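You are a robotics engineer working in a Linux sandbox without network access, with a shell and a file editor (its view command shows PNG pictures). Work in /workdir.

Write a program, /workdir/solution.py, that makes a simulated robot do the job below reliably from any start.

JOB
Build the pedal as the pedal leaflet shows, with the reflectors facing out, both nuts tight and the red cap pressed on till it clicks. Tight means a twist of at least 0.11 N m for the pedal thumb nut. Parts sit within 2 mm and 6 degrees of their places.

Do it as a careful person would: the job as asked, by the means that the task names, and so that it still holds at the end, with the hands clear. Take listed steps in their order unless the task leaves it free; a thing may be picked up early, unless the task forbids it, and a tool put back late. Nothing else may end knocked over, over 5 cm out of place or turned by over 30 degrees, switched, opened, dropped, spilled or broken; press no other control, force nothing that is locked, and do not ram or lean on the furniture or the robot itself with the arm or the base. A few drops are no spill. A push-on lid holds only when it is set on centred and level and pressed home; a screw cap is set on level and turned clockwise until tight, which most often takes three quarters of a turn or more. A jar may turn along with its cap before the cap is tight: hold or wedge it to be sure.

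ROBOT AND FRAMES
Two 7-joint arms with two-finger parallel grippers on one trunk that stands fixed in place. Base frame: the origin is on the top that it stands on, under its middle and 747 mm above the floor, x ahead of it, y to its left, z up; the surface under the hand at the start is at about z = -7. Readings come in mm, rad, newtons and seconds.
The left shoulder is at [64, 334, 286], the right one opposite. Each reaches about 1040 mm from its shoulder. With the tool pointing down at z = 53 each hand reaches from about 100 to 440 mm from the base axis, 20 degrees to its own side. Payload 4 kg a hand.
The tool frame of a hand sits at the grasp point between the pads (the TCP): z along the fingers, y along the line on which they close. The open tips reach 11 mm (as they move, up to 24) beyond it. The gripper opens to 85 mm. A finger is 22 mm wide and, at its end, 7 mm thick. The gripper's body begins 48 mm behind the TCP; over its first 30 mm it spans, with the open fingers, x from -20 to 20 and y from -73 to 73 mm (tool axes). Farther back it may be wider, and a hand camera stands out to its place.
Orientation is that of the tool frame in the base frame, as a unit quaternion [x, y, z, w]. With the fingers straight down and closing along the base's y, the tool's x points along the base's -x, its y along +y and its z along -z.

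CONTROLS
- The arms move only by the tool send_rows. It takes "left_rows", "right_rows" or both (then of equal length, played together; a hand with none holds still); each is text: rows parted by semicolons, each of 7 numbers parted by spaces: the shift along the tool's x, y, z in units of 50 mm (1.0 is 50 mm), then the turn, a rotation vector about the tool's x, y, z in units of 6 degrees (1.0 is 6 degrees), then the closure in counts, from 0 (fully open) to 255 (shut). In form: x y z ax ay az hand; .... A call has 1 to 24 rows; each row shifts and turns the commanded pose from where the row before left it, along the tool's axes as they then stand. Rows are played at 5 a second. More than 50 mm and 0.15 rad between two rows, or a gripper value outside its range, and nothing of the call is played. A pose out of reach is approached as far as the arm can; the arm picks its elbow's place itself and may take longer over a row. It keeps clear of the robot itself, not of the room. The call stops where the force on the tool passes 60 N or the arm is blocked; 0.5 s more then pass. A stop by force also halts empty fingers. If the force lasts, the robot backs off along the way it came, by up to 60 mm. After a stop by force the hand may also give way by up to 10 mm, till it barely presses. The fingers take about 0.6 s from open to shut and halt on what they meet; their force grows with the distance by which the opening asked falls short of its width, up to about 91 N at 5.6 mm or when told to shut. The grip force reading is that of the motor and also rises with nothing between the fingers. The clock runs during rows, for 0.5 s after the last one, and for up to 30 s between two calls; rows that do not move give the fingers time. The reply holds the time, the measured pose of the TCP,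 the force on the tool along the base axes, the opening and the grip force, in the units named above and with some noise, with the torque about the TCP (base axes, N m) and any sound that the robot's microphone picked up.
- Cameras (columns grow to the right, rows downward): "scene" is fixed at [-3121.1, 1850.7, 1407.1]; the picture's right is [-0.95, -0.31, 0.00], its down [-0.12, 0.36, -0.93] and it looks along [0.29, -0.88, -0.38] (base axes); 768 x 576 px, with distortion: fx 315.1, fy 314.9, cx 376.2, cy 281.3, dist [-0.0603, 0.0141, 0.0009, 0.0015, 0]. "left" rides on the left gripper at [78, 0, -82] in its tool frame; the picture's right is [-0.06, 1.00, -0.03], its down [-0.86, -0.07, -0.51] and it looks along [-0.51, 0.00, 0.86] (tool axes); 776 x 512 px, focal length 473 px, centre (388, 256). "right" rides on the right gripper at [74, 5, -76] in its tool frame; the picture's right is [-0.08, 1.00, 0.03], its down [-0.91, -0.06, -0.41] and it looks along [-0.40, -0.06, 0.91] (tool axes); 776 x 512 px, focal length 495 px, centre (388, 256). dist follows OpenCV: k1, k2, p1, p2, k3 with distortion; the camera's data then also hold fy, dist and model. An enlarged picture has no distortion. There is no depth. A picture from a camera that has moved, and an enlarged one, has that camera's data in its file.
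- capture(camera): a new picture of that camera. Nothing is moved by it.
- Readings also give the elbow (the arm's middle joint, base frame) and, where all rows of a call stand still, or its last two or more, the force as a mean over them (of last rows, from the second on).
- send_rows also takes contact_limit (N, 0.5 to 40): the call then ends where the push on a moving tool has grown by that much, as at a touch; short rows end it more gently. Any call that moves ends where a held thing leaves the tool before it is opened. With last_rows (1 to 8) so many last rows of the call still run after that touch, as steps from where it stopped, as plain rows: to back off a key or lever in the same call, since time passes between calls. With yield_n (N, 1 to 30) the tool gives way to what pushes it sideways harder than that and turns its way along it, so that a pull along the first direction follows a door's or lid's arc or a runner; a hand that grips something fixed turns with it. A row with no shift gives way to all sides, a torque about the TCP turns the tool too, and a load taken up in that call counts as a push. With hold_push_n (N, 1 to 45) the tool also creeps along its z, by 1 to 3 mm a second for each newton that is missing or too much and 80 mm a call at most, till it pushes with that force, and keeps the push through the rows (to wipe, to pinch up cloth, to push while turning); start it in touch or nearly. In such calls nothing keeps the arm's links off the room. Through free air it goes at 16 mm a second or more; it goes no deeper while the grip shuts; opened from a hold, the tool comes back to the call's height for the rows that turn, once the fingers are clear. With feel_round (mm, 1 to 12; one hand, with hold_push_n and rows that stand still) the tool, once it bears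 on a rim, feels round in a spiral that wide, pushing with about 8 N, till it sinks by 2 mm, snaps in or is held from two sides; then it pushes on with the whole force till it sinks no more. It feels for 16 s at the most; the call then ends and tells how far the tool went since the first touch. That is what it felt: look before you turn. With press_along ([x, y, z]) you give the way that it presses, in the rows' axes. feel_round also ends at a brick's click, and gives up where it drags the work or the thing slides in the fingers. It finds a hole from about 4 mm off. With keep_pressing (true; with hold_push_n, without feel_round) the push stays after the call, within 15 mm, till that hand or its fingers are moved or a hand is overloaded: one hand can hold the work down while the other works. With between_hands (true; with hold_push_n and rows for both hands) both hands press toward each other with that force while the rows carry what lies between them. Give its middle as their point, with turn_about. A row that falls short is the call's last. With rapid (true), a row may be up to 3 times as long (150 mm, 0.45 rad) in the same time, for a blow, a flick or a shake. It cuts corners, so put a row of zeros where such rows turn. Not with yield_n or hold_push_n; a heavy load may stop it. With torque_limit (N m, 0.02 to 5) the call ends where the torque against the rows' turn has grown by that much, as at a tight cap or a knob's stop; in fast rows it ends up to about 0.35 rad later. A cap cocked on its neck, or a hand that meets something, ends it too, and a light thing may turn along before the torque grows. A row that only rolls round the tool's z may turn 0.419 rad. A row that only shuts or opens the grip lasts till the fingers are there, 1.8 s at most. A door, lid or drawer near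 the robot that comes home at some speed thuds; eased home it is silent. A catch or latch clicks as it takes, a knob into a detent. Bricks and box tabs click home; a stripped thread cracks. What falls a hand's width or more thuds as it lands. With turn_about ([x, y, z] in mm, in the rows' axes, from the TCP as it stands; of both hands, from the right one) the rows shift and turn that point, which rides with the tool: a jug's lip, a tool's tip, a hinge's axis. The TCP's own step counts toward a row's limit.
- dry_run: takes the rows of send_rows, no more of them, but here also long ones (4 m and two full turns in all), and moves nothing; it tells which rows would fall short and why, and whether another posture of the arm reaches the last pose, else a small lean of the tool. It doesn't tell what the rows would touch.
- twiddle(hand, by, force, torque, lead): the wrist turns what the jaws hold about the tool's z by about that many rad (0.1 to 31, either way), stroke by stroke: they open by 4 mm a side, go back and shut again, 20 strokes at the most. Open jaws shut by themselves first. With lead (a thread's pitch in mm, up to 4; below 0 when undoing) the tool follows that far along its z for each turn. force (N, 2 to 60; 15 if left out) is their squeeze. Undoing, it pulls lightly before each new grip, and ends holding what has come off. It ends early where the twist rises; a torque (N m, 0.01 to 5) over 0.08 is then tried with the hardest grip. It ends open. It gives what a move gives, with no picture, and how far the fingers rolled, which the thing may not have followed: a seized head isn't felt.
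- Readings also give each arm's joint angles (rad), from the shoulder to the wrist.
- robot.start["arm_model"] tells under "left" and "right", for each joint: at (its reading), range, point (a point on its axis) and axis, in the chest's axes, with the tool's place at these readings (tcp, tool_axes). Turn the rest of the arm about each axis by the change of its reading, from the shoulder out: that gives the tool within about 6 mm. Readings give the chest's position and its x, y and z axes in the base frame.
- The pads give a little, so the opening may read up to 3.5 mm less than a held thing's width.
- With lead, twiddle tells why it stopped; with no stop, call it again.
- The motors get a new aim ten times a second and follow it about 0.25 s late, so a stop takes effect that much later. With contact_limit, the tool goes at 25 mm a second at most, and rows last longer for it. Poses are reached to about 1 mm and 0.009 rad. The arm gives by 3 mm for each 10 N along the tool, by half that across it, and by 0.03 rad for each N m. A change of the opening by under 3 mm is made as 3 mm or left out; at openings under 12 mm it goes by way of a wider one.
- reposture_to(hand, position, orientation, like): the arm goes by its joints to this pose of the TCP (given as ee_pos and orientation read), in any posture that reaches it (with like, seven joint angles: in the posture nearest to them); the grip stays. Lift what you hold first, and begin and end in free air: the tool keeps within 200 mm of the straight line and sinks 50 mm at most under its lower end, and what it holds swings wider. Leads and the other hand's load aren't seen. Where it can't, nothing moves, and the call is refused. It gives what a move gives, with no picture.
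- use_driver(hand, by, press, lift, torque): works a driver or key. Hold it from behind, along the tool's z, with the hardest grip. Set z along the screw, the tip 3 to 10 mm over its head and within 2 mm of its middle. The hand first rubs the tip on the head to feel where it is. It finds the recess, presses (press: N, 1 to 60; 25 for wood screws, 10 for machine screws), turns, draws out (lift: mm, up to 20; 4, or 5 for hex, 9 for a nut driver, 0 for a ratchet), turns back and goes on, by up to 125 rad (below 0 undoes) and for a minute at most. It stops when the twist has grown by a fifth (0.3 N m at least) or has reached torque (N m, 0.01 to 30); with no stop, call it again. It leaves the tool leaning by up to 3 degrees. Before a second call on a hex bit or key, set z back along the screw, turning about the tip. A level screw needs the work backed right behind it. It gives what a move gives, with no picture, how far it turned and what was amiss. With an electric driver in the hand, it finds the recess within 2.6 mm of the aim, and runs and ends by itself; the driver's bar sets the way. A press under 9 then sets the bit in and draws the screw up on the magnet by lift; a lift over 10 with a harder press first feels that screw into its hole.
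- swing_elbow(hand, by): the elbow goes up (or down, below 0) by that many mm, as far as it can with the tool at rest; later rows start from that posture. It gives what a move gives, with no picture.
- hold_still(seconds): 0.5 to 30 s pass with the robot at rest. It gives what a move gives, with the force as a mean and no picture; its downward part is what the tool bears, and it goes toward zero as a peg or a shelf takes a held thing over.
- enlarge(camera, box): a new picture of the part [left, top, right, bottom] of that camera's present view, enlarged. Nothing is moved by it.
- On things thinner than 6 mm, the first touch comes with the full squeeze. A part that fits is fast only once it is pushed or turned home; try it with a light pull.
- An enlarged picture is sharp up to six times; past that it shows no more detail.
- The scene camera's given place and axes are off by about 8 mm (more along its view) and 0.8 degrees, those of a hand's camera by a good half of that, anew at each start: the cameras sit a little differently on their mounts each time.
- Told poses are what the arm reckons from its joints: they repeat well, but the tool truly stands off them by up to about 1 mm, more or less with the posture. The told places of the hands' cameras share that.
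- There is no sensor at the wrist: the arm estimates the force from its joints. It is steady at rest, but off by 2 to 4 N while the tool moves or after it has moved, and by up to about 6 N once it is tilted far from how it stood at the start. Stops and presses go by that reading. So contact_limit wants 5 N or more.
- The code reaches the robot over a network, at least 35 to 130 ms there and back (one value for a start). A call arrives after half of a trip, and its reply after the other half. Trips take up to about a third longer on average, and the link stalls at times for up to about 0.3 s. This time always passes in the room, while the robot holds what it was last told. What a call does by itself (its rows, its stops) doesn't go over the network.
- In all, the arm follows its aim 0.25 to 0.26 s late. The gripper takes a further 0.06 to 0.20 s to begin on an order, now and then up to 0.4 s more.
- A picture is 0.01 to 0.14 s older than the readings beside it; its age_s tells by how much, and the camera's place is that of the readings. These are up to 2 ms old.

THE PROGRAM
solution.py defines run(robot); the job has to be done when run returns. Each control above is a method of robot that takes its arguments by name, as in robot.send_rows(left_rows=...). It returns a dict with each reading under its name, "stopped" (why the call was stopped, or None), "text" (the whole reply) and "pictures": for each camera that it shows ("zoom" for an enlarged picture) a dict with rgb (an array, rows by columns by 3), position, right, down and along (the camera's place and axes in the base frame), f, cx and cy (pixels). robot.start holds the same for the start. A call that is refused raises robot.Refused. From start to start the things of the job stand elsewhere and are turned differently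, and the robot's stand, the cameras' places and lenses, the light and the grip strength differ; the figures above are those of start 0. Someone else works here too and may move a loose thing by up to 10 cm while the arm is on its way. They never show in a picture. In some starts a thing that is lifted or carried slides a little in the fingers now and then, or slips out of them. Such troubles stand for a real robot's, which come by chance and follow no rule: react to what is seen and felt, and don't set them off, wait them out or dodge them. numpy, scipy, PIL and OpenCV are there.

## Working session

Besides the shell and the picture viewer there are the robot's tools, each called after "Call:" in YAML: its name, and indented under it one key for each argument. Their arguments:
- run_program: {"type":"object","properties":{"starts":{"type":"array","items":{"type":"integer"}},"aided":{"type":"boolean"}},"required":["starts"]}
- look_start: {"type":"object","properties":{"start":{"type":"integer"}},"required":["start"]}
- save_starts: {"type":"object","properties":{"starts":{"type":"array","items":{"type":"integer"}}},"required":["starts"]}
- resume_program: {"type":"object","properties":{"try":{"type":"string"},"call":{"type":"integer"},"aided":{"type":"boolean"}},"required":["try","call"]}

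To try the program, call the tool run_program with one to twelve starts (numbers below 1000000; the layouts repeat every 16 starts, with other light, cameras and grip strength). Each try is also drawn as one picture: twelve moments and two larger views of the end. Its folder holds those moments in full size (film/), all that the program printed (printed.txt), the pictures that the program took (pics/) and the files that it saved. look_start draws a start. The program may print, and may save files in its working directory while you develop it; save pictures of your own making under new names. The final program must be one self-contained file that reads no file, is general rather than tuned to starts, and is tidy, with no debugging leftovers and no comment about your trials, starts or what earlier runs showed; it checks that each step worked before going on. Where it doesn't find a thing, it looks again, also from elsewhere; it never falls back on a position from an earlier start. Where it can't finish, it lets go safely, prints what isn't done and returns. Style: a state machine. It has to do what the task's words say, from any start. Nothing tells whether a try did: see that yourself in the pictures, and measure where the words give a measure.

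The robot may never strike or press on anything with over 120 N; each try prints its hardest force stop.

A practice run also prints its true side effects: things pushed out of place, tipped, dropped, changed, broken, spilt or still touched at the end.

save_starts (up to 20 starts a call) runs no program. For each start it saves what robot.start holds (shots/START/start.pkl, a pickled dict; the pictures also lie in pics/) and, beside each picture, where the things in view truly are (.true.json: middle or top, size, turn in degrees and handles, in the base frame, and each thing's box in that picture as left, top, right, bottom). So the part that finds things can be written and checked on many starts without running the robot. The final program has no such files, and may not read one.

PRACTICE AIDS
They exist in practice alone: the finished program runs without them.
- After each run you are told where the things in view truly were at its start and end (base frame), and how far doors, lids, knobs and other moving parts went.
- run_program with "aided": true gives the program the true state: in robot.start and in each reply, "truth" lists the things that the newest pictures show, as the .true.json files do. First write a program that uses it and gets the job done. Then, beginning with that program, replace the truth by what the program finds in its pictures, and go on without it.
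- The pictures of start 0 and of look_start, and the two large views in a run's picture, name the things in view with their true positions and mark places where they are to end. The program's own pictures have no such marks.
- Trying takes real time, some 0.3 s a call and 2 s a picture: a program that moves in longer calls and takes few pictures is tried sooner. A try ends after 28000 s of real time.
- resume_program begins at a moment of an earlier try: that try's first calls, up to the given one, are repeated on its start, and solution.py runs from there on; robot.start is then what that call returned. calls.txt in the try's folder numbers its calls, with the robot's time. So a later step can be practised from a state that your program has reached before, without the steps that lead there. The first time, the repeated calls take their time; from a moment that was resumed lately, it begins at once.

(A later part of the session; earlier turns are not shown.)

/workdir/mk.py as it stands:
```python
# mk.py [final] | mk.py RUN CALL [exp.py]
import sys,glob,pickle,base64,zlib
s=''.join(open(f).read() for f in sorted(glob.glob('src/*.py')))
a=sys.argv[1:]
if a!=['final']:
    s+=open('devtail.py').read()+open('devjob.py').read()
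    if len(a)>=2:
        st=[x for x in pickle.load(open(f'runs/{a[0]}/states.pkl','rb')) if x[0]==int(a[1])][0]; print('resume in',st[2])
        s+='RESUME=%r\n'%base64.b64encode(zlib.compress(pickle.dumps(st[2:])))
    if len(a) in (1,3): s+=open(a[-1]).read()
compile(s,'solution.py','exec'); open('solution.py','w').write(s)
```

```bash
cd /workdir && cat src/h_job.py
```

```text
# --------------------------------------------------------------------------- the job

# Where the tool stands to look over its half of the bench: x, y toward its own side, z and pitch.
OUTLOOKS = [(280, 470, 340, 22), (260, 400, 310, 5), (280, 280, 340, 22),
            (260, 210, 310, 5), (280, 90, 340, 22), (260, 20, 310, 5)]
SQUEEZE = 4.0
NUT_TIGHT, NUT_PITCH = 0.11, 0.8
SURE, PLAIN = 0.3, 0.45  # merits of a sighting that counts, and of one that needs no second look
PATIENCE = 60


class State(enum.Enum):
    SURVEY = "learn the cameras, the board, the jig and the loose parts"
    CHOOSE = "choose a part for the leaflet's next step"
    SEARCH = "look over the whole bench again"
    INSPECT = "look closely at a doubtful part from two sides"
    PICK = "take the part"
    SLIDE = "slide a hemmed-in part into the open"
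    SET_DOWN = "stand the part on the board, to take it in another way"
    CARRY = "bring the part over its seat and measure both"
    INSERT = "feel the part into its seat and let go"
    CHECK = "see whether the part is home"
    PRESS = "press the part home with the finger tips"
    SQUARE = "set a tread block or the barrel straight"
    TIGHTEN = "screw a nut down"
    RECOVER = "get clear after a mishap"
    WITHDRAW = "take the hands away"
    DONE = "stop"


class Job:
    """The state machine. Each state is a method of the same name that returns the next state."""

    def __init__(self, robot):
        self.robot = robot
        self.hands = [Hand(robot, "right"), Hand(robot, "left")]
        self.hand = self.hands[1]
        self.bench = None
        self.steps = list(LEAFLET)
        self.mistaken, self.sweeps = [], 0
        self.part = self.studied = self.grasp = self.held = None
        self.begin_step()

    def begin_step(self):
        self.visits = dict.fromkeys(State, 0)
        self.failed, self.surprises = [], 0
        self.placed = self.fastened = False

    @property
    def step(self):
        return self.steps[0]

    def run(self, state=State.SURVEY):
        while state is not State.DONE:
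            self.visits[state] += 1
            if sum(self.visits.values()) > PATIENCE:
                state = State.WITHDRAW
            state = self.attempt(getattr(self, state.name.lower())) or State.RECOVER
        if self.steps:
            print("Not done:", ", ".join(step.title for step in self.steps))
        else:
            print("The pedal is built.")

    def attempt(self, action):
        try:
            return action()
        except (Trouble, self.robot.Refused) as trouble:
            print(f"{action.__name__}: {trouble}")
            return None

    # ---- getting about

    def terrain(self):
        return Terrain(self.bench, self.bench.pedal() + self.bench.loose)

    def load(self):
        """Points of the held part in the tool frame."""
        return np.zeros((0, 3)) if self.held is None else self.bench.points(Part(self.step.kind, self.held))

    def lift(self):
        """Rise straight up; where the robot's own shoulder is in the way, draw back along the fingers."""
        hand = self.hand
        if self.bench is None:
            clear = raised(hand.aim, max(0, SAFE_HEIGHT - hand.aim[2, 3]))
        else:
            clear = self.terrain().aloft(hand.aim, self.load())
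        if self.placed and self.held is not None:
            if hand.approach(clear, 5, 15):
                self.let_go()
                raise Trouble(f"the {self.step.title} won't come off the jig")
            self.placed = False
        elif clear[2, 3] > hand.aim[2, 3] + 2:
            hand.go(clear, step=15, slack=np.inf)
            if hand.miss(clear) > 30:
                hand.go(hand.aim @ frame(-hand.miss(clear) * Z), step=15, slack=np.inf)

    def travel(self, goal, rise=0.0):
        """Bring the working hand over a pose that it can sink to, at least that high and clear of everything."""
        hand, terrain, load = self.hand, self.terrain(), self.load()
        for twisted in sorted({hand.is_twisted(), True}):
            if twisted:
                hand.go(*terrain.way(hand, hand.resting(np.clip(bearing_of(hand.wrist(hand.aim)), -55, 55)), load))
                hand.straighten()
            way = terrain.way(hand, raised(goal, rise), load)
            if hand.can_follow([*way, goal]):
                return hand.go(*way)
        hand.barred.append(goal)
        raise Trouble(f"the {hand.name} arm can't follow the planned way")

    def park(self):
        if self.bench is None:
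            self.lift()
            self.hand.go(self.hand.parking)
        else:
            self.travel(self.hand.parking)
        if abs(self.hand.joints[2]) > 0.8:
            self.hand.straighten()

    def use(self, hand):
        """One hand works at a time; the other waits beside its shoulder."""
        if hand is not self.hand:
            self.park()
        self.hand = hand

    def effort(self, hand, pose):
        """What it costs a hand to take up a pose."""
        return hand.strain(pose) + abs(hand.wound_heading(pose) - hand.wound_heading(hand.aim, hand.joints[6])) / 40

    def viewpoint(self, hand, place, headings=range(0, 360, 30)):
        """The easiest upright pose from which a hand's camera sees a place, at one of the headings if it can."""
        terrain, options = self.terrain(), []
        for heading, ahead, rise in itertools.product({*headings, *range(0, 360, 30)}, (0, 60, 120), (0, 60)):
            pose = raised(terrain.aloft(frame(place + 60 * Z, tool_rotation(heading)) @ frame(ahead * X)), rise)
            amiss = np.abs(wrap(np.array(headings) - heading)).min()
            cut_off = ramp(hand.pixels(pose, place)[1] / hand.picture_size[1], 0.9, 1.0)
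            options.append((self.effort(hand, pose) + (ahead + rise) / 8 + amiss + 60 * cut_off, pose))
        options.sort(key=lambda option: option[0])
        return next((option for option in options if terrain.headroom(option[1], 85, roomy=True) > 0), (np.inf, None))

    def stand_over(self, place, headings=range(0, 360, 30)):
        cost, pose = self.viewpoint(self.hand, place, headings)
        if not np.isfinite(cost):
            raise Trouble(f"the {self.hand.name} hand can't get to where it should look")
        self.travel(pose)

    def at_seat(self, x, z, gap):
        """A hand and its upright pose with the finger tips at a place on the jig, closing across the rods' line."""
        along = bearing_of(self.bench.jig[:3, 0])
        place = carry(self.bench.sized(self.bench.jig), [x, 0, z]) + tip_reach(gap) * Z
        options = itertools.product(self.hands, [frame(place, tool_rotation(along + half)) for half in (0, 180)])
        hand, pose = min(options, key=lambda option: self.effort(*option) + 8 * (option[0] is not self.hand))
        self.use(hand)
        return hand, pose

    # ---- looking

    def sweep(self, hand):
        """Pictures of a hand's half of the bench; each round takes them from other places."""
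        self.use(hand)
        self.lift()
        hand.open_to(85)
        heading, aside = [(0, 0), (25, -45), (-25, 45)][self.sweeps // 2 % 3]
        self.sweeps += 1
        views = []
        for x, y, z, pitch in OUTLOOKS:
            hand.go(frame([x, hand.side * y + aside, z], tool_rotation(heading, pitch)))
            views.append(hand.capture())
        return views

    def look_round(self, place, points):
        """Two close views of some points, from sides that lie well apart."""
        self.hand.open_to(85)
        self.stand_over(place)
        first = self.hand.zoom(points)
        self.stand_over(place, heading_of(self.hand.aim) + np.arange(120, 241, 30))
        return [first, self.hand.zoom(points)]

    def look_at_jig(self):
        """A close view in which the jig is measured anew. If it has gone, it is looked for from higher up."""
        hand, bench = self.hand, self.bench
        carried = [] if self.held is None else [Part(self.step.kind, hand.pose @ self.held)]
        view = hand.zoom(np.concatenate([bench.points(part) for part in bench.pedal() + carried]))
        if bench.follow_jig(view, carried):
            return view
        views = []
        for aside in (-90, 90):
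            self.travel(frame([260, bench.jig[1, 3] + aside, SAFE_HEIGHT], tool_rotation(0, 12)))
            views.append(hand.capture())
        bench.find_jig(views)
        raise Trouble("the jig was not where it had been")

    def sight_load(self, view):
        seen = self.bench.find_in_hand(view, self.step.kind, self.held)
        if not self.hand.grips(self.grasp.width):
            raise Trouble(f"the {self.step.kind.name} has left the fingers")
        if seen.merit > 0.15:
            self.held = seen.pose

    def take_stock(self, views):
        self.bench.take_stock(views, [step.kind for step in self.steps], self.mistaken)

    def update(self, seen):
        """Replace the chosen part by a newer sighting of it."""
        self.bench.loose = [part for part in self.bench.loose if part is not self.part] + [seen]
        self.part = seen

    def calibrate(self):
        """Learn where the cameras sit, and where the board and the jig stand. Returns the views of the bench."""
        self.bench, far, fingers = None, {}, {}
        for hand in self.hands:
            far[hand] = self.sweep(hand)
            fingers[hand] = far[hand][-1:]
            for gap in (50, 20):
                hand.open_to(gap)
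                fingers[hand].append(hand.capture())
            hand.correction = fit_camera_to_fingers(fingers[hand])
        views = sum(far.values(), [])
        board, scale, quality = find_board(views)
        if quality < SURE:
            raise Trouble("the board is not to be seen")
        bench = Bench(board, scale, [np.zeros(2)] + [hand.shoulder[:2] for hand in self.hands])
        for hand in self.hands:
            hand.white = bench.board_colour(far[hand])
        bench.map_table(views)
        bench.find_jig(views)
        self.bench, fits = bench, []
        for hand in self.hands[::-1]:
            self.use(hand)
            near = self.look_round(bench.jig[:3, 3] + ROD_TOP * Z, bench.points(Part(JIG, bench.jig)))
            hand.correction, *fitted = fit_camera_to_bench(fingers[hand], far[hand] + near, board, bench.jig, scale)
            fits.append(fitted)
        boards, jigs, scales = zip(*fits)
        if np.linalg.norm((jigs[0] - jigs[1])[:3, 3]) > 3 + self.visits[State.SURVEY]:
            raise Trouble("the two cameras disagree on where the jig stands")
        bench.board, bench.jig, bench.scale = halfway(*boards), halfway(*jigs), np.mean(scales)
        return views

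    # ---- states

    def survey(self):
        self.take_stock(self.calibrate())
        return State.CHOOSE

    def choose(self):
        if not self.steps:
            return State.WITHDRAW
        parts = [part for part in self.bench.loose if part.kind is self.step.kind]
        if not parts:
            return State.SEARCH
        if self.part not in parts:
            self.part = best_of(parts)
        return State.PICK if self.part.upright and self.part.merit > SURE and not self.failed else State.INSPECT

    def search(self):
        views = sum((self.sweep(hand) for hand in sorted(self.hands, key=lambda hand: hand is not self.hand)), [])
        self.bench.find_jig(views)
        self.take_stock(views)
        return State.CHOOSE

    def inspect(self):
        bench, place = self.bench, self.bench.middle(self.part)
        self.use(min(self.hands, key=lambda hand: self.viewpoint(hand, place)[0] + 4 * (hand is not self.hand)))
        surroundings = box_points(place - [45, 45, 10], place + [45, 45, 30], 90)
        seen = bench.study(self.look_round(place, surroundings), self.part)
        if seen.merit > SURE and not bench.crowds(seen, self.part):
            self.update(seen)
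            self.studied = seen
            return State.PICK
        print(f"inspect: no {self.part.kind.name} is where one was thought to be")
        self.mistaken.append(self.part)
        return State.CHECK if self.visits[State.INSERT] else State.SEARCH

    def pick(self):
        bench, planned = self.bench, self.part
        grasp = self.grasp = plan_grasp(planned, bench.seat(self.step), bench, self.hands, self.failed)
        if grasp is None:
            print(f"pick: there is no room to take the {planned.kind.name}")
            if self.placed or planned is not self.studied:
                return State.CHECK if self.placed else State.INSPECT
            self.mistaken.append(planned)
            return State.SEARCH
        hand, held = grasp.hand, inv(grasp.pose) @ planned.pose
        self.failed.append(grasp)
        self.use(hand)
        hand.counts = counts_of(grasp.opening)
        self.travel(grasp.pose)
        if grasp.pose[2, 2] > -0.98:
            hand.go(raised(grasp.pose, 55), step=20)
        views = [hand.zoom(bench.points(planned))]
        seen = bench.confirm(views[0], planned)
        if seen.merit > (SURE if planned is self.studied else PLAIN):
            self.update(seen)
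        if self.part is planned or np.linalg.norm(bench.points(seen) - bench.points(planned), axis=1).max() > 3:
            self.surprises += 1
            if self.surprises % 3:
                self.failed.pop()
            return State.PICK if self.part is seen and self.surprises % 3 else State.INSPECT
        hand.go(raised(seen.pose @ inv(held), 22 + planned.kind.size[2] / 4), step=20)
        views.append(hand.zoom(bench.points(seen)))
        seen = bench.refine(views, seen, 1, 0.5, 0, 1.5, bench.pedal())
        if bench.refine(views[1:], seen, 0.3, 0.3, 0, 0, bench.pedal()).merit < SURE / 2:
            raise Trouble(f"the {seen.kind.name} is no longer under the fingers")
        goal = seen.pose @ inv(held)
        if hand.approach(raised(goal, -1.5 * (grasp.purchase < 4)), 5, 8) and hand.miss(goal) > 3:
            raise Trouble(f"the fingers met something on their way to the {seen.kind.name}")
        offset = carry(inv(hand.pose), goal[:3, 3]) * [1, 0, 1]
        hand.open_to(grasp.width - SQUEEZE)
        if not hand.grips(grasp.width):
            raise Trouble(f"the fingers closed to {hand.gap:.1f} mm, not on the {seen.kind.name}")
        self.held = frame(offset) @ held
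        if grasp.errand is Errand.SLIDE:
            return State.SLIDE
        self.lift()
        if not hand.grips(grasp.width):
            self.held = None
            raise Trouble(f"the {seen.kind.name} slipped out as it was lifted")
        self.failed.pop()
        bench.loose.remove(self.part)
        return State.CARRY if grasp.errand is Errand.SEAT else State.SET_DOWN

    def let_go(self):
        self.hand.open_to(self.grasp.width + 8)
        self.held = None
        self.lift()

    def slide(self):
        hand = self.hand
        hand.play([raised(hand.aim, 2)])
        hand.approach(self.grasp.goal, 3, 10)
        hand.approach(raised(hand.aim, -2), 1, 5)
        self.update(Part(self.step.kind, hand.pose @ self.held, 1.0))
        self.let_go()
        if np.linalg.norm((hand.pose - self.grasp.goal)[:2, 3]) < 10:
            self.failed.pop()
        return State.INSPECT

    def set_down(self):
        hand, bench, kind = self.hand, self.bench, self.step.kind
        self.sight_load(hand.zoom(carry(hand.pose, self.load())))
        spots = list(free_spots(bench, bench.pedal() + bench.loose))
        plan = setting_down(self.grasp, kind, self.held, bench.scale, self.terrain(), spots)
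        if plan is None:
            raise Trouble(f"there is no place to stand the {kind.name}")
        goal = plan[1]
        self.travel(goal)
        if hand.approach(raised(goal, 4), 5, 8):
            hand.barred.append(goal)
            raise Trouble(f"something is in the way where the {kind.name} was to stand")
        hand.approach(raised(goal, -1), 1, 5)
        self.update(Part(kind, goal @ self.held, 1.0))
        self.let_go()
        return State.CHOOSE

    def carry(self):
        bench, grasp, step = self.bench, self.grasp, self.step
        plan = seating(grasp, step.kind, self.held, bench.seat(step), bench.scale, self.terrain())
        if plan:
            self.travel(plan[1])
            view = self.look_at_jig()
            self.sight_load(view)
            if step.kind is REFLECTOR:
                bench.follow_block(view, step.x, [Part(step.kind, view.tool @ self.held)])
            plan = seating(grasp, step.kind, self.held, bench.seat(step), bench.scale, self.terrain())
        if not plan:
            return State.SET_DOWN
        grasp.goal = plan[1]
        return State.INSERT

    def insert(self):
        hand, step, home, scale = self.hand, self.step, self.grasp.goal, self.bench.scale
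        entry = scale * (step.entry - step.z)
        headroom = self.terrain().headroom(home, self.grasp.width, self.grasp.width + 8)
        last = max(scale * (step.rest - step.z), 1 - headroom)
        hand.clicked, self.placed = False, True
        hand.go(raised(home, entry + 4), step=10)
        self.sink(home, max(entry - 6, last), leeway=2, pace=1, limit=7)
        self.sink(home, last, leeway=3.5, pace=4, limit=10)
        strayed = np.linalg.norm((hand.pose - home)[:2, 3]) > 3.5
        if strayed and not step.snug:
            raise Trouble(f"the {step.title} went down beside its seat")
        if step.kind is BARREL:
            self.push_over_bearing(raised(hand.pose, home[2, 3] - hand.pose[2, 3]) if strayed else home)
        self.let_go()
        if strayed:
            return State.CHECK
        return State.TIGHTEN if step.kind is NUT else State.PRESS if step.snug else State.CHECK

    def sink(self, home, level, leeway, pace, limit):
        """Lower the held part to a level over its seat. Where it sticks, push; where that fails, feel round."""
        hand = self.hand
        for feeling in ({}, {"feel_round": 3}) * 3:
            above = hand.aim[2, 3] - home[2, 3]
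            if above > level:
                hand.approach(raised(hand.aim, level - 1 - above), pace, limit)
            stuck_at = hand.pose[2, 3] - home[2, 3]
            if stuck_at < level + leeway:
                return
            hand.push_down(12 if feeling else 9, 1, **feeling)
            if feeling and hand.pose[2, 3] - home[2, 3] > max(stuck_at - 1.5, level + leeway):
                raise Trouble(f"the {self.step.title} stops {stuck_at:.1f} mm above its seat")

    def push_over_bearing(self, home):
        """Try places ever farther round the barrel's seat, till a firm push sends it down."""
        hand = self.hand
        for count in range(12):
            aim = frame(0.45 * np.sqrt(count) * spin(137.5 * count * Z) @ X) @ home
            hand.play([raised(hand.aim, 2), raised(aim, 9.5)])
            if hand.approach(raised(aim, -1), 2, 7):
                hand.push_down(25, 1.6)
            if hand.pose[2, 3] - home[2, 3] < 3.5:
                return

    def check(self):
        bench, step = self.bench, self.step
        bench.loose = [part for part in bench.loose if part is not self.part]
        seat = bench.seat(step)
        top = carry(bench.sized(seat), step.kind.size * Z)
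        self.hand.counts = counts_of(60)
        side = (-1) ** self.visits[State.CHECK]
        for aslant, enough in ((35 * side, PLAIN), (-35 * side, SURE if self.visits[State.INSERT] else PLAIN)):
            self.stand_over(top, bearing_of(seat[:3, 0]) + aslant + np.array([0] if step.x else [0, 180]))
            view = self.look_at_jig()
            seen = bench.find_on_jig(view, step)
            if seen.merit > enough:
                break
        else:
            print(f"check: the {step.title} is not on the jig")
            self.placed = False
            return State.SEARCH
        off = inv(bench.seat(step)) @ seen.pose
        right_way = off[0, 0] > 0 and off[2, 2] > 0
        leeway = min(1.0 + 0.5 * self.visits[State.CHECK], 2.5)
        if right_way and off[2, 3] < leeway and (self.fastened or step.kind not in (NUT, CAP)):
            if step.kind is REFLECTOR and abs(bench.follow_block(view, step.x, [seen])) > 3.5:
                return State.SQUARE
            bench.fitted.append(Part(step.kind, inv(bench.jig) @ bench.seat(step)))
            print(f"The {self.steps.pop(0).title} is home.")
            self.begin_step()
            return State.CHOOSE
        print(f"check: the {step.title} stands {off[2, 3]:.1f} mm high" + ", the wrong way round" * (not right_way))
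        remedy = State.TIGHTEN if step.kind is NUT else State.PRESS
        if step.snug and step.kind is not CAP and self.visits[remedy] < 5 * self.visits[State.INSERT]:
            return State.SQUARE
        if right_way and self.visits[remedy] < 2 * self.visits[State.INSERT]:
            return remedy
        if right_way and off[2, 3] < 2.5:
            return remedy if self.visits[remedy] < 5 else State.WITHDRAW
        self.update(seen)
        return State.PICK

    def press(self):
        step = self.step
        hand, goal = self.at_seat(1.1 * step.x, step.z + step.kind.size[2] - 1, step.straddle)
        self.travel(goal, step.entry - step.z + 8)
        hand.open_to(step.straddle)
        if hand.approach(goal, 4, 7) or step.snug:
            hand.push_down(45 if step.snug or self.visits[State.PRESS] > 1 else 20, 3)
        self.fastened = hand.clicked
        self.lift()
        return State.CHECK

    def square(self):
        kind, x = (BLOCK, np.sign(self.step.x) * (ROD_X + 4)) if self.step.x else (BARREL, 0)
        width = self.bench.scale * kind.size[1]
        hand, goal = self.at_seat(x, BODY_TOP - 12, width)
        hand.counts = counts_of(width + 12)
        self.travel(goal)
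        if hand.approach(goal, 5, 8):
            raise Trouble(f"the fingers met something beside the {kind.name}")
        hand.open_to(width - SQUEEZE)
        if kind is BARREL:
            hand.play([frame(1.6 * np.sin(np.pi * t) * spin(900 * t * Z) @ X) @ goal for t in np.linspace(0, 1, 24)])
        hand.open_to(width + 12)
        self.lift()
        return State.PRESS if kind is BARREL else State.CHECK

    def tighten(self):
        """Ask for twice the twist that is needed; less in a later round, in case the jig turns along."""
        torque = NUT_TIGHT * (2.0 if self.visits[State.TIGHTEN] == 1 else 1.4)
        gap = self.bench.scale * NUT.size[0] + 8
        hand, grip = self.at_seat(self.step.x, SPINDLE_TOP + 0.5, gap)
        self.travel(grip)
        hand.open_to(gap)
        stops = 0
        for _ in range(8):
            if hand.approach(grip, 5, 8):
                raise Trouble("the fingers met something beside the nut")
            reply = hand.twiddle(by=1.5 if stops else 16, force=20, torque=torque, lead=NUT_PITCH)
            stops = stops + 1 if "torque asked" in (reply["stopped"] or "") else 0
            if stops == 2:
                break
        self.fastened = stops == 2
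        self.lift()
        return State.CHECK

    def recover(self):
        hand = self.hand
        hand.forget_aim()
        if self.held is not None and hand.grips(self.grasp.width):
            self.lift()
            if self.visits[State.RECOVER] % 3:
                return State.CARRY
            self.failed.append(self.grasp)
            return State.SET_DOWN
        lost, self.held = self.held is not None, None
        hand.open_to(hand.gap + 10)
        self.lift()
        if self.bench is None or not (self.bench.loose or self.bench.fitted):
            return State.SURVEY
        return State.CHECK if self.placed or lost else State.CHOOSE

    def withdraw(self):
        if self.held is not None:
            self.attempt(self.lift)
            self.attempt(self.set_down)
        if self.held is not None:
            self.attempt(self.lower_and_let_go)
        self.attempt(self.park)
        return State.DONE

    def lower_and_let_go(self):
        self.hand.approach(raised(self.hand.aim, self.bench.table_z - self.hand.aim[2, 3]), 5, 6)
        self.let_go()


def run(robot):
    Job(robot).run()
```

```bash
cd /workdir && rm -rf src_041 && cp -r src src_041 && python3 mk.py final && wc -l solution.py && grep -n -E "open\(|pickle|imwrite|truth|\.save\(" solution.py; head -40 solution.py; python3 -c "import solution; print(solution.run)"
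```

```text
2094 solution.py
import contextlib
import enum
import functools
import itertools

import cv2
import numpy as np
from scipy.spatial.transform import Rotation

# --------------------------------------------------------------------------- frames

X, Y, Z = np.eye(3)


def unit(v):
    return v / (np.linalg.norm(v, axis=-1, keepdims=True) + 1e-12)


def wrap(degrees, period=360.0):
    return (degrees + period / 2) % period - period / 2


def ramp(value, low, high):
    return np.clip((value - low) / (high - low), 0, 1)


def spin(degrees):
    """The rotation matrix of a rotation vector given in degrees."""
    return cv2.Rodrigues(np.radians(np.asarray(degrees, float)))[0]


def unspin(rotation):
    return Rotation.from_matrix(rotation).as_rotvec(degrees=True)


def frame(place=(0, 0, 0), rotation=None):
    pose = np.eye(4)
    pose[:3, 3] = place
    if rotation is not None:
        pose[:3, :3] = rotation
<function run at 0x7efca5ad5bc0>
```

Call:
run_program:
  starts: [127,128,129,130,131,132,133,134,135,136,137,138]
  aided: false

```text
start 127: the program ran to its end; ended at 957 s after 373 calls; force stops 0; side effects: none; picture: runs/042_start127/film.png
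truly, at the start (base frame, mm): pedal barrel middle [259.0, -444.0, 41.0], turned -91.0 degrees; rubber tread block middle [362.0, -40.0, 41.0], turned 91.0 degrees; rubber tread block middle [265.0, -349.0, 41.0], turned 66.0 degrees; pedal end plate middle [317.0, -437.0, 23.0], turned -65.0 degrees; pedal thumb nut middle [377.0, -426.0, 6.0], turned 156.0 degrees; dust cap middle [295.0, -507.0, 17.0], turned 2.0 degrees; cassette leaflet middle [581.0, 4.0, 136.0], turned -91.0 degrees; pedal leaflet middle [532.0, -517.0, 136.0], turned -94.0 degrees
truly, at the end (base frame, mm): pedal barrel middle [211.0, -220.0, 80.0], turned 17.0 degrees; rubber tread block middle [212.0, -191.0, 80.0], turned 89.0 degrees; pedal reflector middle [212.0, -183.0, 79.0], turned 89.0 degrees; rubber tread block middle [211.0, -248.0, 80.0], turned -92.0 degrees; pedal reflector middle [210.0, -256.0, 79.0], turned 88.0 degrees; pedal end plate middle [211.0, -219.0, 112.0], turned 89.0 degrees; pedal thumb nut middle [212.0, -193.0, 120.0], turned 95.0 degrees; pedal thumb nut middle [211.0, -246.0, 120.0], turned 154.0 degrees; dust cap middle [211.0, -220.0, 120.0], turned 121.0 degrees
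pick: the left arm fell short of its aim
The lower bearing is home.
The barrel is home.
The upper bearing is home.
The first tread block is home.
The second tread block is home.
The first reflector is home.
The second reflector is home.
The end plate is home.
The first thumb nut is home.
The second thumb nut is home.
The red cap is home.
The pedal is built.

start 128: the program ran to its end; ended at 1030 s after 411 calls; force stops 0; side effects: none; picture: runs/042_start128/film.png
truly, at the start (base frame, mm): pedal barrel middle [321.0, -398.0, 37.0], turned -140.0 degrees; rubber tread block middle [228.0, 134.0, 37.0], turned -39.0 degrees; pedal end plate middle [345.0, -324.0, 18.0], turned -96.0 degrees; pedal thumb nut middle [390.0, -350.0, 12.0], turned 82.0 degrees; pedal leaflet middle [570.0, -291.0, 117.0], turned -88.0 degrees; cassette leaflet middle [552.0, 156.0, 117.0], turned -85.0 degrees; pedal board middle [260.0, -101.0, 7.0], turned -85.0 degrees; pedal spindle in its jig middle [206.0, -106.0, 64.0], turned -85.0 degrees
truly, at the end (base frame, mm): pedal bearing middle [207.0, -106.0, 105.0], turned -98.0 degrees; pedal barrel middle [207.0, -106.0, 77.0], turned -29.0 degrees; rubber tread block middle [209.0, -136.0, 77.0], turned -85.0 degrees; pedal reflector middle [210.0, -146.0, 76.0], turned 95.0 degrees; rubber tread block middle [204.0, -77.0, 77.0], turned 95.0 degrees; pedal reflector middle [203.0, -67.0, 76.0], turned 96.0 degrees; pedal end plate middle [207.0, -107.0, 110.0], turned -85.0 degrees; pedal thumb nut middle [209.0, -134.0, 119.0], turned 150.0 degrees; pedal thumb nut middle [204.0, -79.0, 119.0], turned -171.0 degrees; dust cap middle [206.0, -106.0, 120.0], turned 6.0 degrees
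The lower bearing is home.
The barrel is home.
The upper bearing is home.
The first tread block is home.
The second tread block is home.
The first reflector is home.
The second reflector is home.
The end plate is home.
The first thumb nut is home.
The second thumb nut is home.
The red cap is home.
The pedal is built.

start 129: the program ran to its end; ended at 1200 s after 377 calls; force stops 0; side effects: none; picture: runs/042_start129/film.png
truly, at the start (base frame, mm): pedal end plate middle [341.0, -272.0, 21.0], turned 99.0 degrees; pedal thumb nut middle [418.0, -186.0, 4.0], turned 86.0 degrees; pedal thumb nut middle [288.0, -276.0, 15.0], turned -176.0 degrees; pedal leaflet middle [559.0, -255.0, 124.0], turned -87.0 degrees; cassette leaflet middle [569.0, 182.0, 124.0], turned -87.0 degrees; pedal board middle [268.0, -63.0, 10.0], turned -87.0 degrees; pedal spindle in its jig middle [216.0, -66.0, 64.0], turned -87.0 degrees; bicycle bell middle [759.0, -33.0, 46.0], turned -18.0 degrees
truly, at the end (base frame, mm): pedal bearing middle [216.0, -66.0, 103.0], turned -118.0 degrees; pedal barrel middle [216.0, -66.0, 76.0], turned -15.0 degrees; rubber tread block middle [215.0, -38.0, 76.0], turned 92.0 degrees; pedal reflector middle [218.0, -102.0, 76.0], turned 92.0 degrees; rubber tread block middle [218.0, -94.0, 76.0], turned -88.0 degrees; pedal reflector middle [214.0, -30.0, 76.0], turned 92.0 degrees; pedal end plate middle [216.0, -66.0, 108.0], turned 93.0 degrees; pedal thumb nut middle [215.0, -40.0, 116.0], turned -179.0 degrees; pedal thumb nut middle [217.0, -92.0, 116.0], turned -21.0 degrees; dust cap middle [216.0, -66.0, 116.0], turned 71.0 degrees
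The lower bearing is home.
The barrel is home.
The upper bearing is home.
The first tread block is home.
The second tread block is home.
The first reflector is home.
The second reflector is home.
The end plate is home.
The first thumb nut is home.
The second thumb nut is home.
The red cap is home.
The pedal is built.

start 130: the program ran to its end; ended at 379 s after 288 calls; force stops 0; side effects: none; picture: runs/042_start130/film.png
truly, at the start (base frame, mm): pedal reflector middle [317.0, 360.0, 32.0], turned 85.0 degrees; pedal reflector middle [307.0, 277.0, 32.0], turned 80.0 degrees; pedal end plate middle [345.0, -131.0, 15.0], turned -95.0 degrees; pedal thumb nut middle [242.0, -19.0, 9.0], turned 21.0 degrees; pedal thumb nut middle [290.0, -79.0, 9.0], turned 111.0 degrees; dust cap middle [302.0, -317.0, -2.0], turned 59.0 degrees; pedal leaflet middle [615.0, -169.0, 123.0], turned -90.0 degrees; cassette leaflet middle [609.0, 312.0, 123.0], turned -90.0 degrees; pedal board middle [294.0, 84.0, 5.0], turned -90.0 degrees; pedal spindle in its jig middle [243.0, 84.0, 58.0], turned -90.0 degrees
truly, at the end (base frame, mm): pedal bearing middle [243.0, 84.0, 44.0], turned -111.0 degrees; pedal bearing middle [243.0, 84.0, 97.0], turned 84.0 degrees; pedal barrel middle [243.0, 84.0, 70.0], turned 19.0 degrees; rubber tread block middle [157.0, 292.0, 21.0], turned -9.0 degrees; pedal reflector middle [317.0, 360.0, 32.0], turned 85.0 degrees; rubber tread block middle [243.0, 56.0, 70.0], turned -91.0 degrees; pedal reflector middle [308.0, 277.0, 32.0], turned 80.0 degrees; pedal end plate middle [345.0, -131.0, 15.0], turned -95.0 degrees; pedal thumb nut middle [242.0, -19.0, 9.0], turned 21.0 degrees; pedal thumb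 nut middle [290.0, -79.0, 9.0], turned 111.0 degrees; dust cap middle [302.0, -317.0, -2.0], turned 59.0 degrees
The lower bearing is home.
The barrel is home.
The upper bearing is home.
The first tread block is home.
carry: the right arm fell short of its aim
carry: the right arm fell short of its aim
carry: the right arm fell short of its aim
set_down: the right arm fell short of its aim
carry: the right arm fell short of its aim
carry: the right arm fell short of its aim
set_down: the right arm fell short of its aim
carry: the right arm fell short of its aim
carry: the right arm fell short of its aim
set_down: the right arm fell short of its aim
carry: the right arm fell short of its aim
carry: the right arm fell short of its aim
set_down: the right arm fell short of its aim
carry: the right arm fell short of its aim
carry: the right arm fell short of its aim
set_down: the right arm fell short of its aim
carry: the right arm fell short of its aim
carry: the right arm fell short of its aim
set_down: the right arm fell short of its aim
carry: the right arm fell short of its aim
carry: the right arm fell short of its aim
set_down: the right arm fell short of its aim
carry: the right arm fell short of its aim
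carry: the right arm fell short of its aim
set_down: the right arm fell short of its aim
carry: the right arm fell short of its aim
carry: the right arm fell short of its aim
set_down: the right arm fell short of its aim
carry: the right arm fell short of its aim
set_down: the right arm fell short of its aim
Not done: second tread block, first reflector, second reflector, end plate, first thumb nut, second thumb nut, red cap

start 131: the program ran to its end; ended at 1085 s after 401 calls; force stops 1, the hardest at 62 N; side effects: none; picture: runs/042_start131/film.png
truly, at the start (base frame, mm): rubber tread block middle [218.0, 182.0, 41.0], turned -139.0 degrees; cassette leaflet middle [556.0, 249.0, 123.0], turned -84.0 degrees; pedal leaflet middle [546.0, -244.0, 123.0], turned -77.0 degrees; pedal board middle [268.0, -12.0, 11.0], turned -84.0 degrees; pedal spindle in its jig middle [213.0, -18.0, 69.0], turned -84.0 degrees; twenty-eight tooth sprocket middle [459.0, 114.0, -172.0], turned -84.0 degrees
truly, at the end (base frame, mm): pedal bearing middle [214.0, -19.0, 110.0], turned 38.0 degrees; pedal bearing middle [214.0, -18.0, 53.0], turned -75.0 degrees; pedal barrel middle [214.0, -19.0, 82.0], turned -4.0 degrees; rubber tread block middle [211.0, 12.0, 82.0], turned 96.0 degrees; pedal reflector middle [210.0, 21.0, 81.0], turned 96.0 degrees; rubber tread block middle [216.0, -48.0, 82.0], turned -86.0 degrees; pedal reflector middle [217.0, -57.0, 81.0], turned 94.0 degrees; pedal end plate middle [214.0, -19.0, 115.0], turned 96.0 degrees; pedal thumb nut middle [211.0, 9.0, 124.0], turned -149.0 degrees; pedal thumb nut middle [216.0, -46.0, 124.0], turned 28.0 degrees; dust cap middle [214.0, -18.0, 124.0], turned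 -54.0 degrees
The lower bearing is home.
The barrel is home.
The upper bearing is home.
pick: the tread block slipped out as it was lifted
The first tread block is home.
The second tread block is home.
The first reflector is home.
The second reflector is home.
The end plate is home.
The first thumb nut is home.
The second thumb nut is home.
The red cap is home.
The pedal is built.

start 132: the program ran to its end; ended at 1578 s after 555 calls; force stops 0; side effects: none; picture: runs/042_start132/film.png
truly, at the start (base frame, mm): pedal barrel middle [349.0, -406.0, 36.0], turned -65.0 degrees; pedal reflector middle [306.0, 216.0, 35.0], turned -97.0 degrees; rubber tread block middle [185.0, 114.0, 36.0], turned -176.0 degrees; pedal reflector middle [303.0, 101.0, 35.0], turned 85.0 degrees; pedal end plate middle [313.0, -293.0, 18.0], turned 87.0 degrees; pedal thumb nut middle [263.0, -237.0, 11.0], turned 95.0 degrees; dust cap middle [319.0, -371.0, 11.0], turned -45.0 degrees; pedal leaflet middle [538.0, -325.0, 123.0], turned -88.0 degrees; pedal board middle [263.0, -69.0, 7.0], turned -93.0 degrees; pedal spindle in its jig middle [209.0, -66.0, 63.0], turned -93.0 degrees; cassette leaflet middle [586.0, 147.0, 123.0], turned -93.0 degrees
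truly, at the end (base frame, mm): pedal bearing middle [209.0, -65.0, 103.0], turned 5.0 degrees; pedal barrel middle [209.0, -65.0, 75.0], turned 35.0 degrees; rubber tread block middle [207.0, -94.0, 75.0], turned -90.0 degrees; pedal reflector middle [207.0, -103.0, 74.0], turned -89.0 degrees; rubber tread block middle [211.0, -36.0, 75.0], turned 86.0 degrees; pedal reflector middle [211.0, -28.0, 74.0], turned -93.0 degrees; pedal end plate middle [209.0, -66.0, 108.0], turned 86.0 degrees; pedal thumb nut middle [211.0, -38.0, 116.0], turned 156.0 degrees; pedal thumb nut middle [207.0, -92.0, 116.0], turned -30.0 degrees; dust cap middle [209.0, -65.0, 117.0], turned 55.0 degrees
The lower bearing is home.
The barrel is home.
The upper bearing is home.
The first tread block is home.
The second tread block is home.
The first reflector is home.
insert: the second reflector stops 55.8 mm above its seat
insert: the second reflector went down beside its seat
check: the second reflector is not on the jig
The second reflector is home.
The end plate is home.
The first thumb nut is home.
The second thumb nut is home.
The red cap is home.
The pedal is built.

start 133: the program ran to its end; ended at 996 s after 343 calls; force stops 0; side effects: none; picture: runs/042_start133/film.png
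truly, at the start (base frame, mm): pedal reflector middle [309.0, 251.0, 33.0], turned 81.0 degrees; rubber tread block middle [380.0, 219.0, 34.0], turned 57.0 degrees; pedal reflector middle [315.0, 198.0, 33.0], turned 78.0 degrees; pedal end plate middle [316.0, -211.0, 17.0], turned 91.0 degrees; pedal leaflet middle [505.0, -293.0, 128.0], turned -92.0 degrees; cassette leaflet middle [598.0, 221.0, 128.0], turned -93.0 degrees; pedal spindle in its jig middle [221.0, 11.0, 60.0], turned -93.0 degrees; pedal board middle [272.0, 8.0, 6.0], turned -93.0 degrees
truly, at the end (base frame, mm): pedal bearing middle [220.0, 11.0, 99.0], turned 71.0 degrees; pedal bearing middle [220.0, 11.0, 46.0], turned 53.0 degrees; pedal barrel middle [220.0, 11.0, 73.0], turned 99.0 degrees; rubber tread block middle [222.0, 39.0, 73.0], turned 83.0 degrees; pedal reflector middle [215.0, -25.0, 72.0], turned 81.0 degrees; rubber tread block middle [216.0, -17.0, 73.0], turned -99.0 degrees; pedal reflector middle [224.0, 48.0, 72.0], turned 84.0 degrees; pedal end plate middle [219.0, 11.0, 104.0], turned 83.0 degrees; pedal thumb nut middle [216.0, -15.0, 112.0], turned -5.0 degrees; pedal thumb nut middle [222.0, 37.0, 112.0], turned 133.0 degrees; dust cap middle [219.0, 11.0, 113.0], turned 84.0 degrees
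The lower bearing is home.
The barrel is home.
The upper bearing is home.
The first tread block is home.
The second tread block is home.
The first reflector is home.
The second reflector is home.
The end plate is home.
The first thumb nut is home.
The second thumb nut is home.
The red cap is home.
The pedal is built.

start 134: the program ran to its end; ended at 922 s after 346 calls; force stops 0; side effects: none; picture: runs/042_start134/film.png
truly, at the start (base frame, mm): rubber tread block middle [456.0, 158.0, 25.0], turned -167.0 degrees; pedal thumb nut middle [410.0, -213.0, 1.0], turned 60.0 degrees; pedal leaflet middle [545.0, -294.0, 133.0], turned -97.0 degrees; cassette leaflet middle [646.0, 187.0, 133.0], turned -97.0 degrees; pedal board middle [308.0, -6.0, 8.0], turned -97.0 degrees; bicycle bell middle [806.0, -94.0, 41.0], turned 14.0 degrees; pedal spindle in its jig middle [255.0, 0.0, 64.0], turned -97.0 degrees
truly, at the end (base frame, mm): pedal bearing middle [256.0, 0.0, 104.0], turned -138.0 degrees; pedal bearing middle [256.0, 0.0, 49.0], turned -103.0 degrees; pedal barrel middle [256.0, 0.0, 77.0], turned 59.0 degrees; rubber tread block middle [259.0, 29.0, 77.0], turned 84.0 degrees; pedal reflector middle [259.0, 38.0, 76.0], turned 84.0 degrees; rubber tread block middle [252.0, -29.0, 77.0], turned -96.0 degrees; pedal reflector middle [251.0, -38.0, 76.0], turned 84.0 degrees; pedal end plate middle [256.0, 0.0, 109.0], turned 84.0 degrees; pedal thumb nut middle [258.0, 27.0, 117.0], turned 138.0 degrees; pedal thumb nut middle [252.0, -27.0, 117.0], turned 142.0 degrees; dust cap middle [255.0, 0.0, 118.0], turned 56.0 degrees
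The lower bearing is home.
The barrel is home.
The upper bearing is home.
The first tread block is home.
The second tread block is home.
The first reflector is home.
The second reflector is home.
The end plate is home.
The first thumb nut is home.
The second thumb nut is home.
The red cap is home.
The pedal is built.

start 135: the program ran to its end; ended at 936 s after 340 calls; force stops 0; side effects: none; picture: runs/042_start135/film.png
truly, at the start (base frame, mm): rubber tread block middle [277.0, 414.0, 39.0], turned -136.0 degrees; pedal reflector middle [324.0, 465.0, 38.0], turned 87.0 degrees; rubber tread block middle [208.0, 386.0, 39.0], turned 40.0 degrees; pedal reflector middle [309.0, 404.0, 38.0], turned 69.0 degrees; pedal end plate middle [339.0, -17.0, 22.0], turned 96.0 degrees; pedal leaflet middle [535.0, -153.0, 125.0], turned -101.0 degrees; pedal board middle [287.0, 203.0, 11.0], turned -93.0 degrees; pedal spindle in its jig middle [235.0, 205.0, 65.0], turned -93.0 degrees; cassette leaflet middle [612.0, 417.0, 125.0], turned -93.0 degrees
truly, at the end (base frame, mm): pedal bearing middle [236.0, 206.0, 51.0], turned 101.0 degrees; pedal bearing middle [236.0, 206.0, 105.0], turned 127.0 degrees; pedal barrel middle [236.0, 206.0, 78.0], turned -113.0 degrees; rubber tread block middle [237.0, 234.0, 78.0], turned 88.0 degrees; pedal reflector middle [237.0, 243.0, 77.0], turned -93.0 degrees; rubber tread block middle [234.0, 177.0, 78.0], turned -91.0 degrees; pedal end plate middle [235.0, 206.0, 109.0], turned 87.0 degrees; pedal thumb nut middle [234.0, 180.0, 117.0], turned 95.0 degrees; pedal thumb nut middle [237.0, 232.0, 117.0], turned 93.0 degrees; dust cap middle [236.0, 206.0, 118.0], turned -57.0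 degrees
The lower bearing is home.
The barrel is home.
The upper bearing is home.
The first tread block is home.
The second tread block is home.
The first reflector is home.
The second reflector is home.
The end plate is home.
The first thumb nut is home.
The second thumb nut is home.
The red cap is home.
The pedal is built.

start 136: the program ran to its end; ended at 1063 s after 340 calls; force stops 0; side effects: none; picture: runs/042_start136/film.png
truly, at the start (base frame, mm): rubber tread block middle [323.0, 113.0, 35.0], turned 78.0 degrees; pedal end plate middle [307.0, -276.0, 18.0], turned -108.0 degrees; cassette leaflet middle [583.0, 153.0, 123.0], turned -92.0 degrees; pedal leaflet middle [515.0, -352.0, 123.0], turned -83.0 degrees; bicycle bell middle [775.0, -111.0, 43.0], turned 25.0 degrees; bicycle bell lever middle [804.0, -98.0, 44.0], turned to -0.0 degrees (shut 0.0, open 35.0); pedal board middle [260.0, -64.0, 7.0], turned -92.0 degrees; bicycle bell middle [875.0, -104.0, 43.0], turned -57.0 degrees; pedal spindle in its jig middle [209.0, -62.0, 61.0], turned -92.0 degrees; bicycle bell middle [878.0, 44.0, 43.0], turned 32.0 degrees; bicycle bell lever middle [892.0, -131.0, 44.0], turned to -0.0 degrees (shut 0.0, open 35.0)
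truly, at the end (base frame, mm): pedal bearing middle [209.0, -62.0, 47.0], turned 125.0 degrees; pedal bearing middle [210.0, -62.0, 100.0], turned 65.0 degrees; pedal barrel middle [209.0, -62.0, 73.0], turned -127.0 degrees; rubber tread block middle [210.0, -34.0, 73.0], turned 88.0 degrees; pedal reflector middle [208.0, -99.0, 72.0], turned 86.0 degrees; rubber tread block middle [208.0, -90.0, 73.0], turned -94.0 degrees; pedal reflector middle [211.0, -25.0, 72.0], turned 89.0 degrees; pedal end plate middle [209.0, -62.0, 104.0], turned -92.0 degrees; pedal thumb nut middle [211.0, -36.0, 112.0], turned 100.0 degrees; pedal thumb nut middle [208.0, -88.0, 112.0], turned 38.0 degrees; dust cap middle [209.0, -62.0, 113.0], turned -141.0 degrees
truly, parts that move: bicycle bell lever turns from 0 (shut) to 35 (open) degrees: -0 at the start, -0 to -0 on the way, -0 at the end; bicycle bell lever turns from 0 (shut) to 35 (open) degrees: -0 at the start, -0 to -0 on the way, -0 at the end; bicycle bell lever turns from 0 (shut) to 35 (open) degrees: -0 at the start, -0 to -0 on the way, -0 at the end
The lower bearing is home.
The barrel is home.
The upper bearing is home.
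The first tread block is home.
The second tread block is home.
The first reflector is home.
The second reflector is home.
The end plate is home.
The first thumb nut is home.
The second thumb nut is home.
The red cap is home.
The pedal is built.

start 137: the program ran to its end; ended at 1066 s after 351 calls; force stops 0; side effects: none; picture: runs/042_start137/film.png
truly, at the start (base frame, mm): rubber tread block middle [113.0, 93.0, 25.0], turned -111.0 degrees; rubber tread block middle [379.0, -175.0, 25.0], turned 152.0 degrees; pedal end plate middle [290.0, -287.0, 18.0], turned -87.0 degrees; dust cap middle [362.0, -305.0, 1.0], turned 135.0 degrees; cassette leaflet middle [586.0, 136.0, 130.0], turned -95.0 degrees; pedal leaflet middle [515.0, -321.0, 130.0], turned -97.0 degrees; pedal board middle [253.0, -66.0, 7.0], turned -95.0 degrees; pedal spindle in its jig middle [201.0, -61.0, 62.0], turned -95.0 degrees
truly, at the end (base frame, mm): pedal bearing middle [201.0, -62.0, 48.0], turned -88.0 degrees; pedal bearing middle [201.0, -62.0, 103.0], turned -27.0 degrees; pedal barrel middle [201.0, -62.0, 75.0], turned 17.0 degrees; rubber tread block middle [199.0, -90.0, 75.0], turned -95.0 degrees; pedal reflector middle [205.0, -25.0, 74.0], turned 86.0 degrees; rubber tread block middle [204.0, -33.0, 75.0], turned 85.0 degrees; pedal reflector middle [198.0, -99.0, 74.0], turned 85.0 degrees; pedal end plate middle [202.0, -62.0, 107.0], turned -96.0 degrees; pedal thumb nut middle [204.0, -35.0, 115.0], turned -102.0 degrees; pedal thumb nut middle [199.0, -88.0, 115.0], turned -41.0 degrees; dust cap middle [201.0, -62.0, 116.0], turned 70.0 degrees
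The lower bearing is home.
The barrel is home.
The upper bearing is home.
The first tread block is home.
The second tread block is home.
The first reflector is home.
The second reflector is home.
The end plate is home.
The first thumb nut is home.
The second thumb nut is home.
The red cap is home.
The pedal is built.

start 138: the program ran to its end; ended at 1038 s after 365 calls; force stops 0; side effects: none; picture: runs/042_start138/film.png
truly, at the start (base frame, mm): pedal barrel middle [311.0, -332.0, 34.0], turned 138.0 degrees; pedal end plate middle [344.0, -210.0, 16.0], turned 95.0 degrees; pedal thumb nut middle [438.0, -80.0, -2.0], turned 160.0 degrees; pedal thumb nut middle [318.0, -265.0, 9.0], turned 84.0 degrees; cassette leaflet middle [595.0, 245.0, 114.0], turned -90.0 degrees; pedal leaflet middle [572.0, -254.0, 114.0], turned -94.0 degrees; pedal board middle [280.0, 17.0, 4.0], turned -90.0 degrees; pedal spindle in its jig middle [226.0, 17.0, 62.0], turned -90.0 degrees
truly, at the end (base frame, mm): pedal bearing middle [226.0, 17.0, 104.0], turned 77.0 degrees; pedal bearing middle [226.0, 17.0, 47.0], turned -110.0 degrees; pedal barrel middle [226.0, 17.0, 75.0], turned -133.0 degrees; rubber tread block middle [226.0, -14.0, 75.0], turned -91.0 degrees; pedal reflector middle [226.0, -23.0, 74.0], turned 89.0 degrees; rubber tread block middle [227.0, 47.0, 75.0], turned 89.0 degrees; pedal reflector middle [227.0, 56.0, 74.0], turned 89.0 degrees; pedal end plate middle [226.0, 17.0, 109.0], turned 90.0 degrees; pedal thumb nut middle [226.0, 45.0, 117.0], turned -12.0 degrees; pedal thumb nut middle [226.0, -11.0, 117.0], turned -178.0 degrees; dust cap middle [226.0, 17.0, 118.0], turned 63.0 degrees
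The lower bearing is home.
The barrel is home.
The upper bearing is home.
The first tread block is home.
The second tread block is home.
check: the first reflector stands 1.8 mm high
The first reflector is home.
The second reflector is home.
The end plate is home.
The first thumb nut is home.
The second thumb nut is home.
The red cap is home.
The pedal is built.
```

```bash
cd /workdir && ls runs/042_start130 && sed -n 115,175p runs/042_start130/calls.txt | cut -c1-260
```

```text
calls.txt
film
film.png
pics
printed.txt
solution.py
115 193.5 s send_rows
116 193.6 s dry_run
117 195.8 s send_rows
118 195.9 s enlarge
119 197.3 s send_rows
120 200.0 s send_rows
121 201.0 s send_rows
122 202.5 s send_rows
123 203.9 s send_rows
124 204.0 s dry_run
125 205.2 s send_rows
126 206.2 s send_rows
127 208.6 s send_rows
128 212.2 s send_rows
129 213.0 s send_rows
130 214.3 s send_rows
131 214.4 s dry_run
132 217.0 s send_rows
133 217.1 s enlarge
134 217.6 s dry_run
135 223.3 s send_rows
136 224.7 s send_rows
137 224.8 s dry_run
138 231.5 s send_rows
139 233.9 s send_rows
140 234.0 s enlarge
141 236.5 s send_rows
142 236.5 s enlarge
143 238.8 s send_rows
144 239.8 s send_rows
145 242.6 s send_rows
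146 242.7 s enlarge
147 243.0 s dry_run
148 245.8 s send_rows
149 251.2 s send_rows
150 252.0 s send_rows
151 253.5 s send_rows
152 255.0 s send_rows
153 257.0 s send_rows
154 257.2 s dry_run
155 260.6 s send_rows
156 260.7 s enlarge
157 262.2 s send_rows
158 262.2 s enlarge
159 264.5 s send_rows
160 265.5 s send_rows
161 268.1 s send_rows
162 268.2 s dry_run
163 272.2 s send_rows
164 272.3 s enlarge
165 273.6 s send_rows
166 276.6 s send_rows
167 280.6 s send_rows
168 281.6 s send_rows
169 283.2 s send_rows
170 283.4 s dry_run
171 287.9 s send_rows
172 288.0 s enlarge
173 290.3 s dry_run
174 296.1 s send_rows
175 298.0 s send_rows
```

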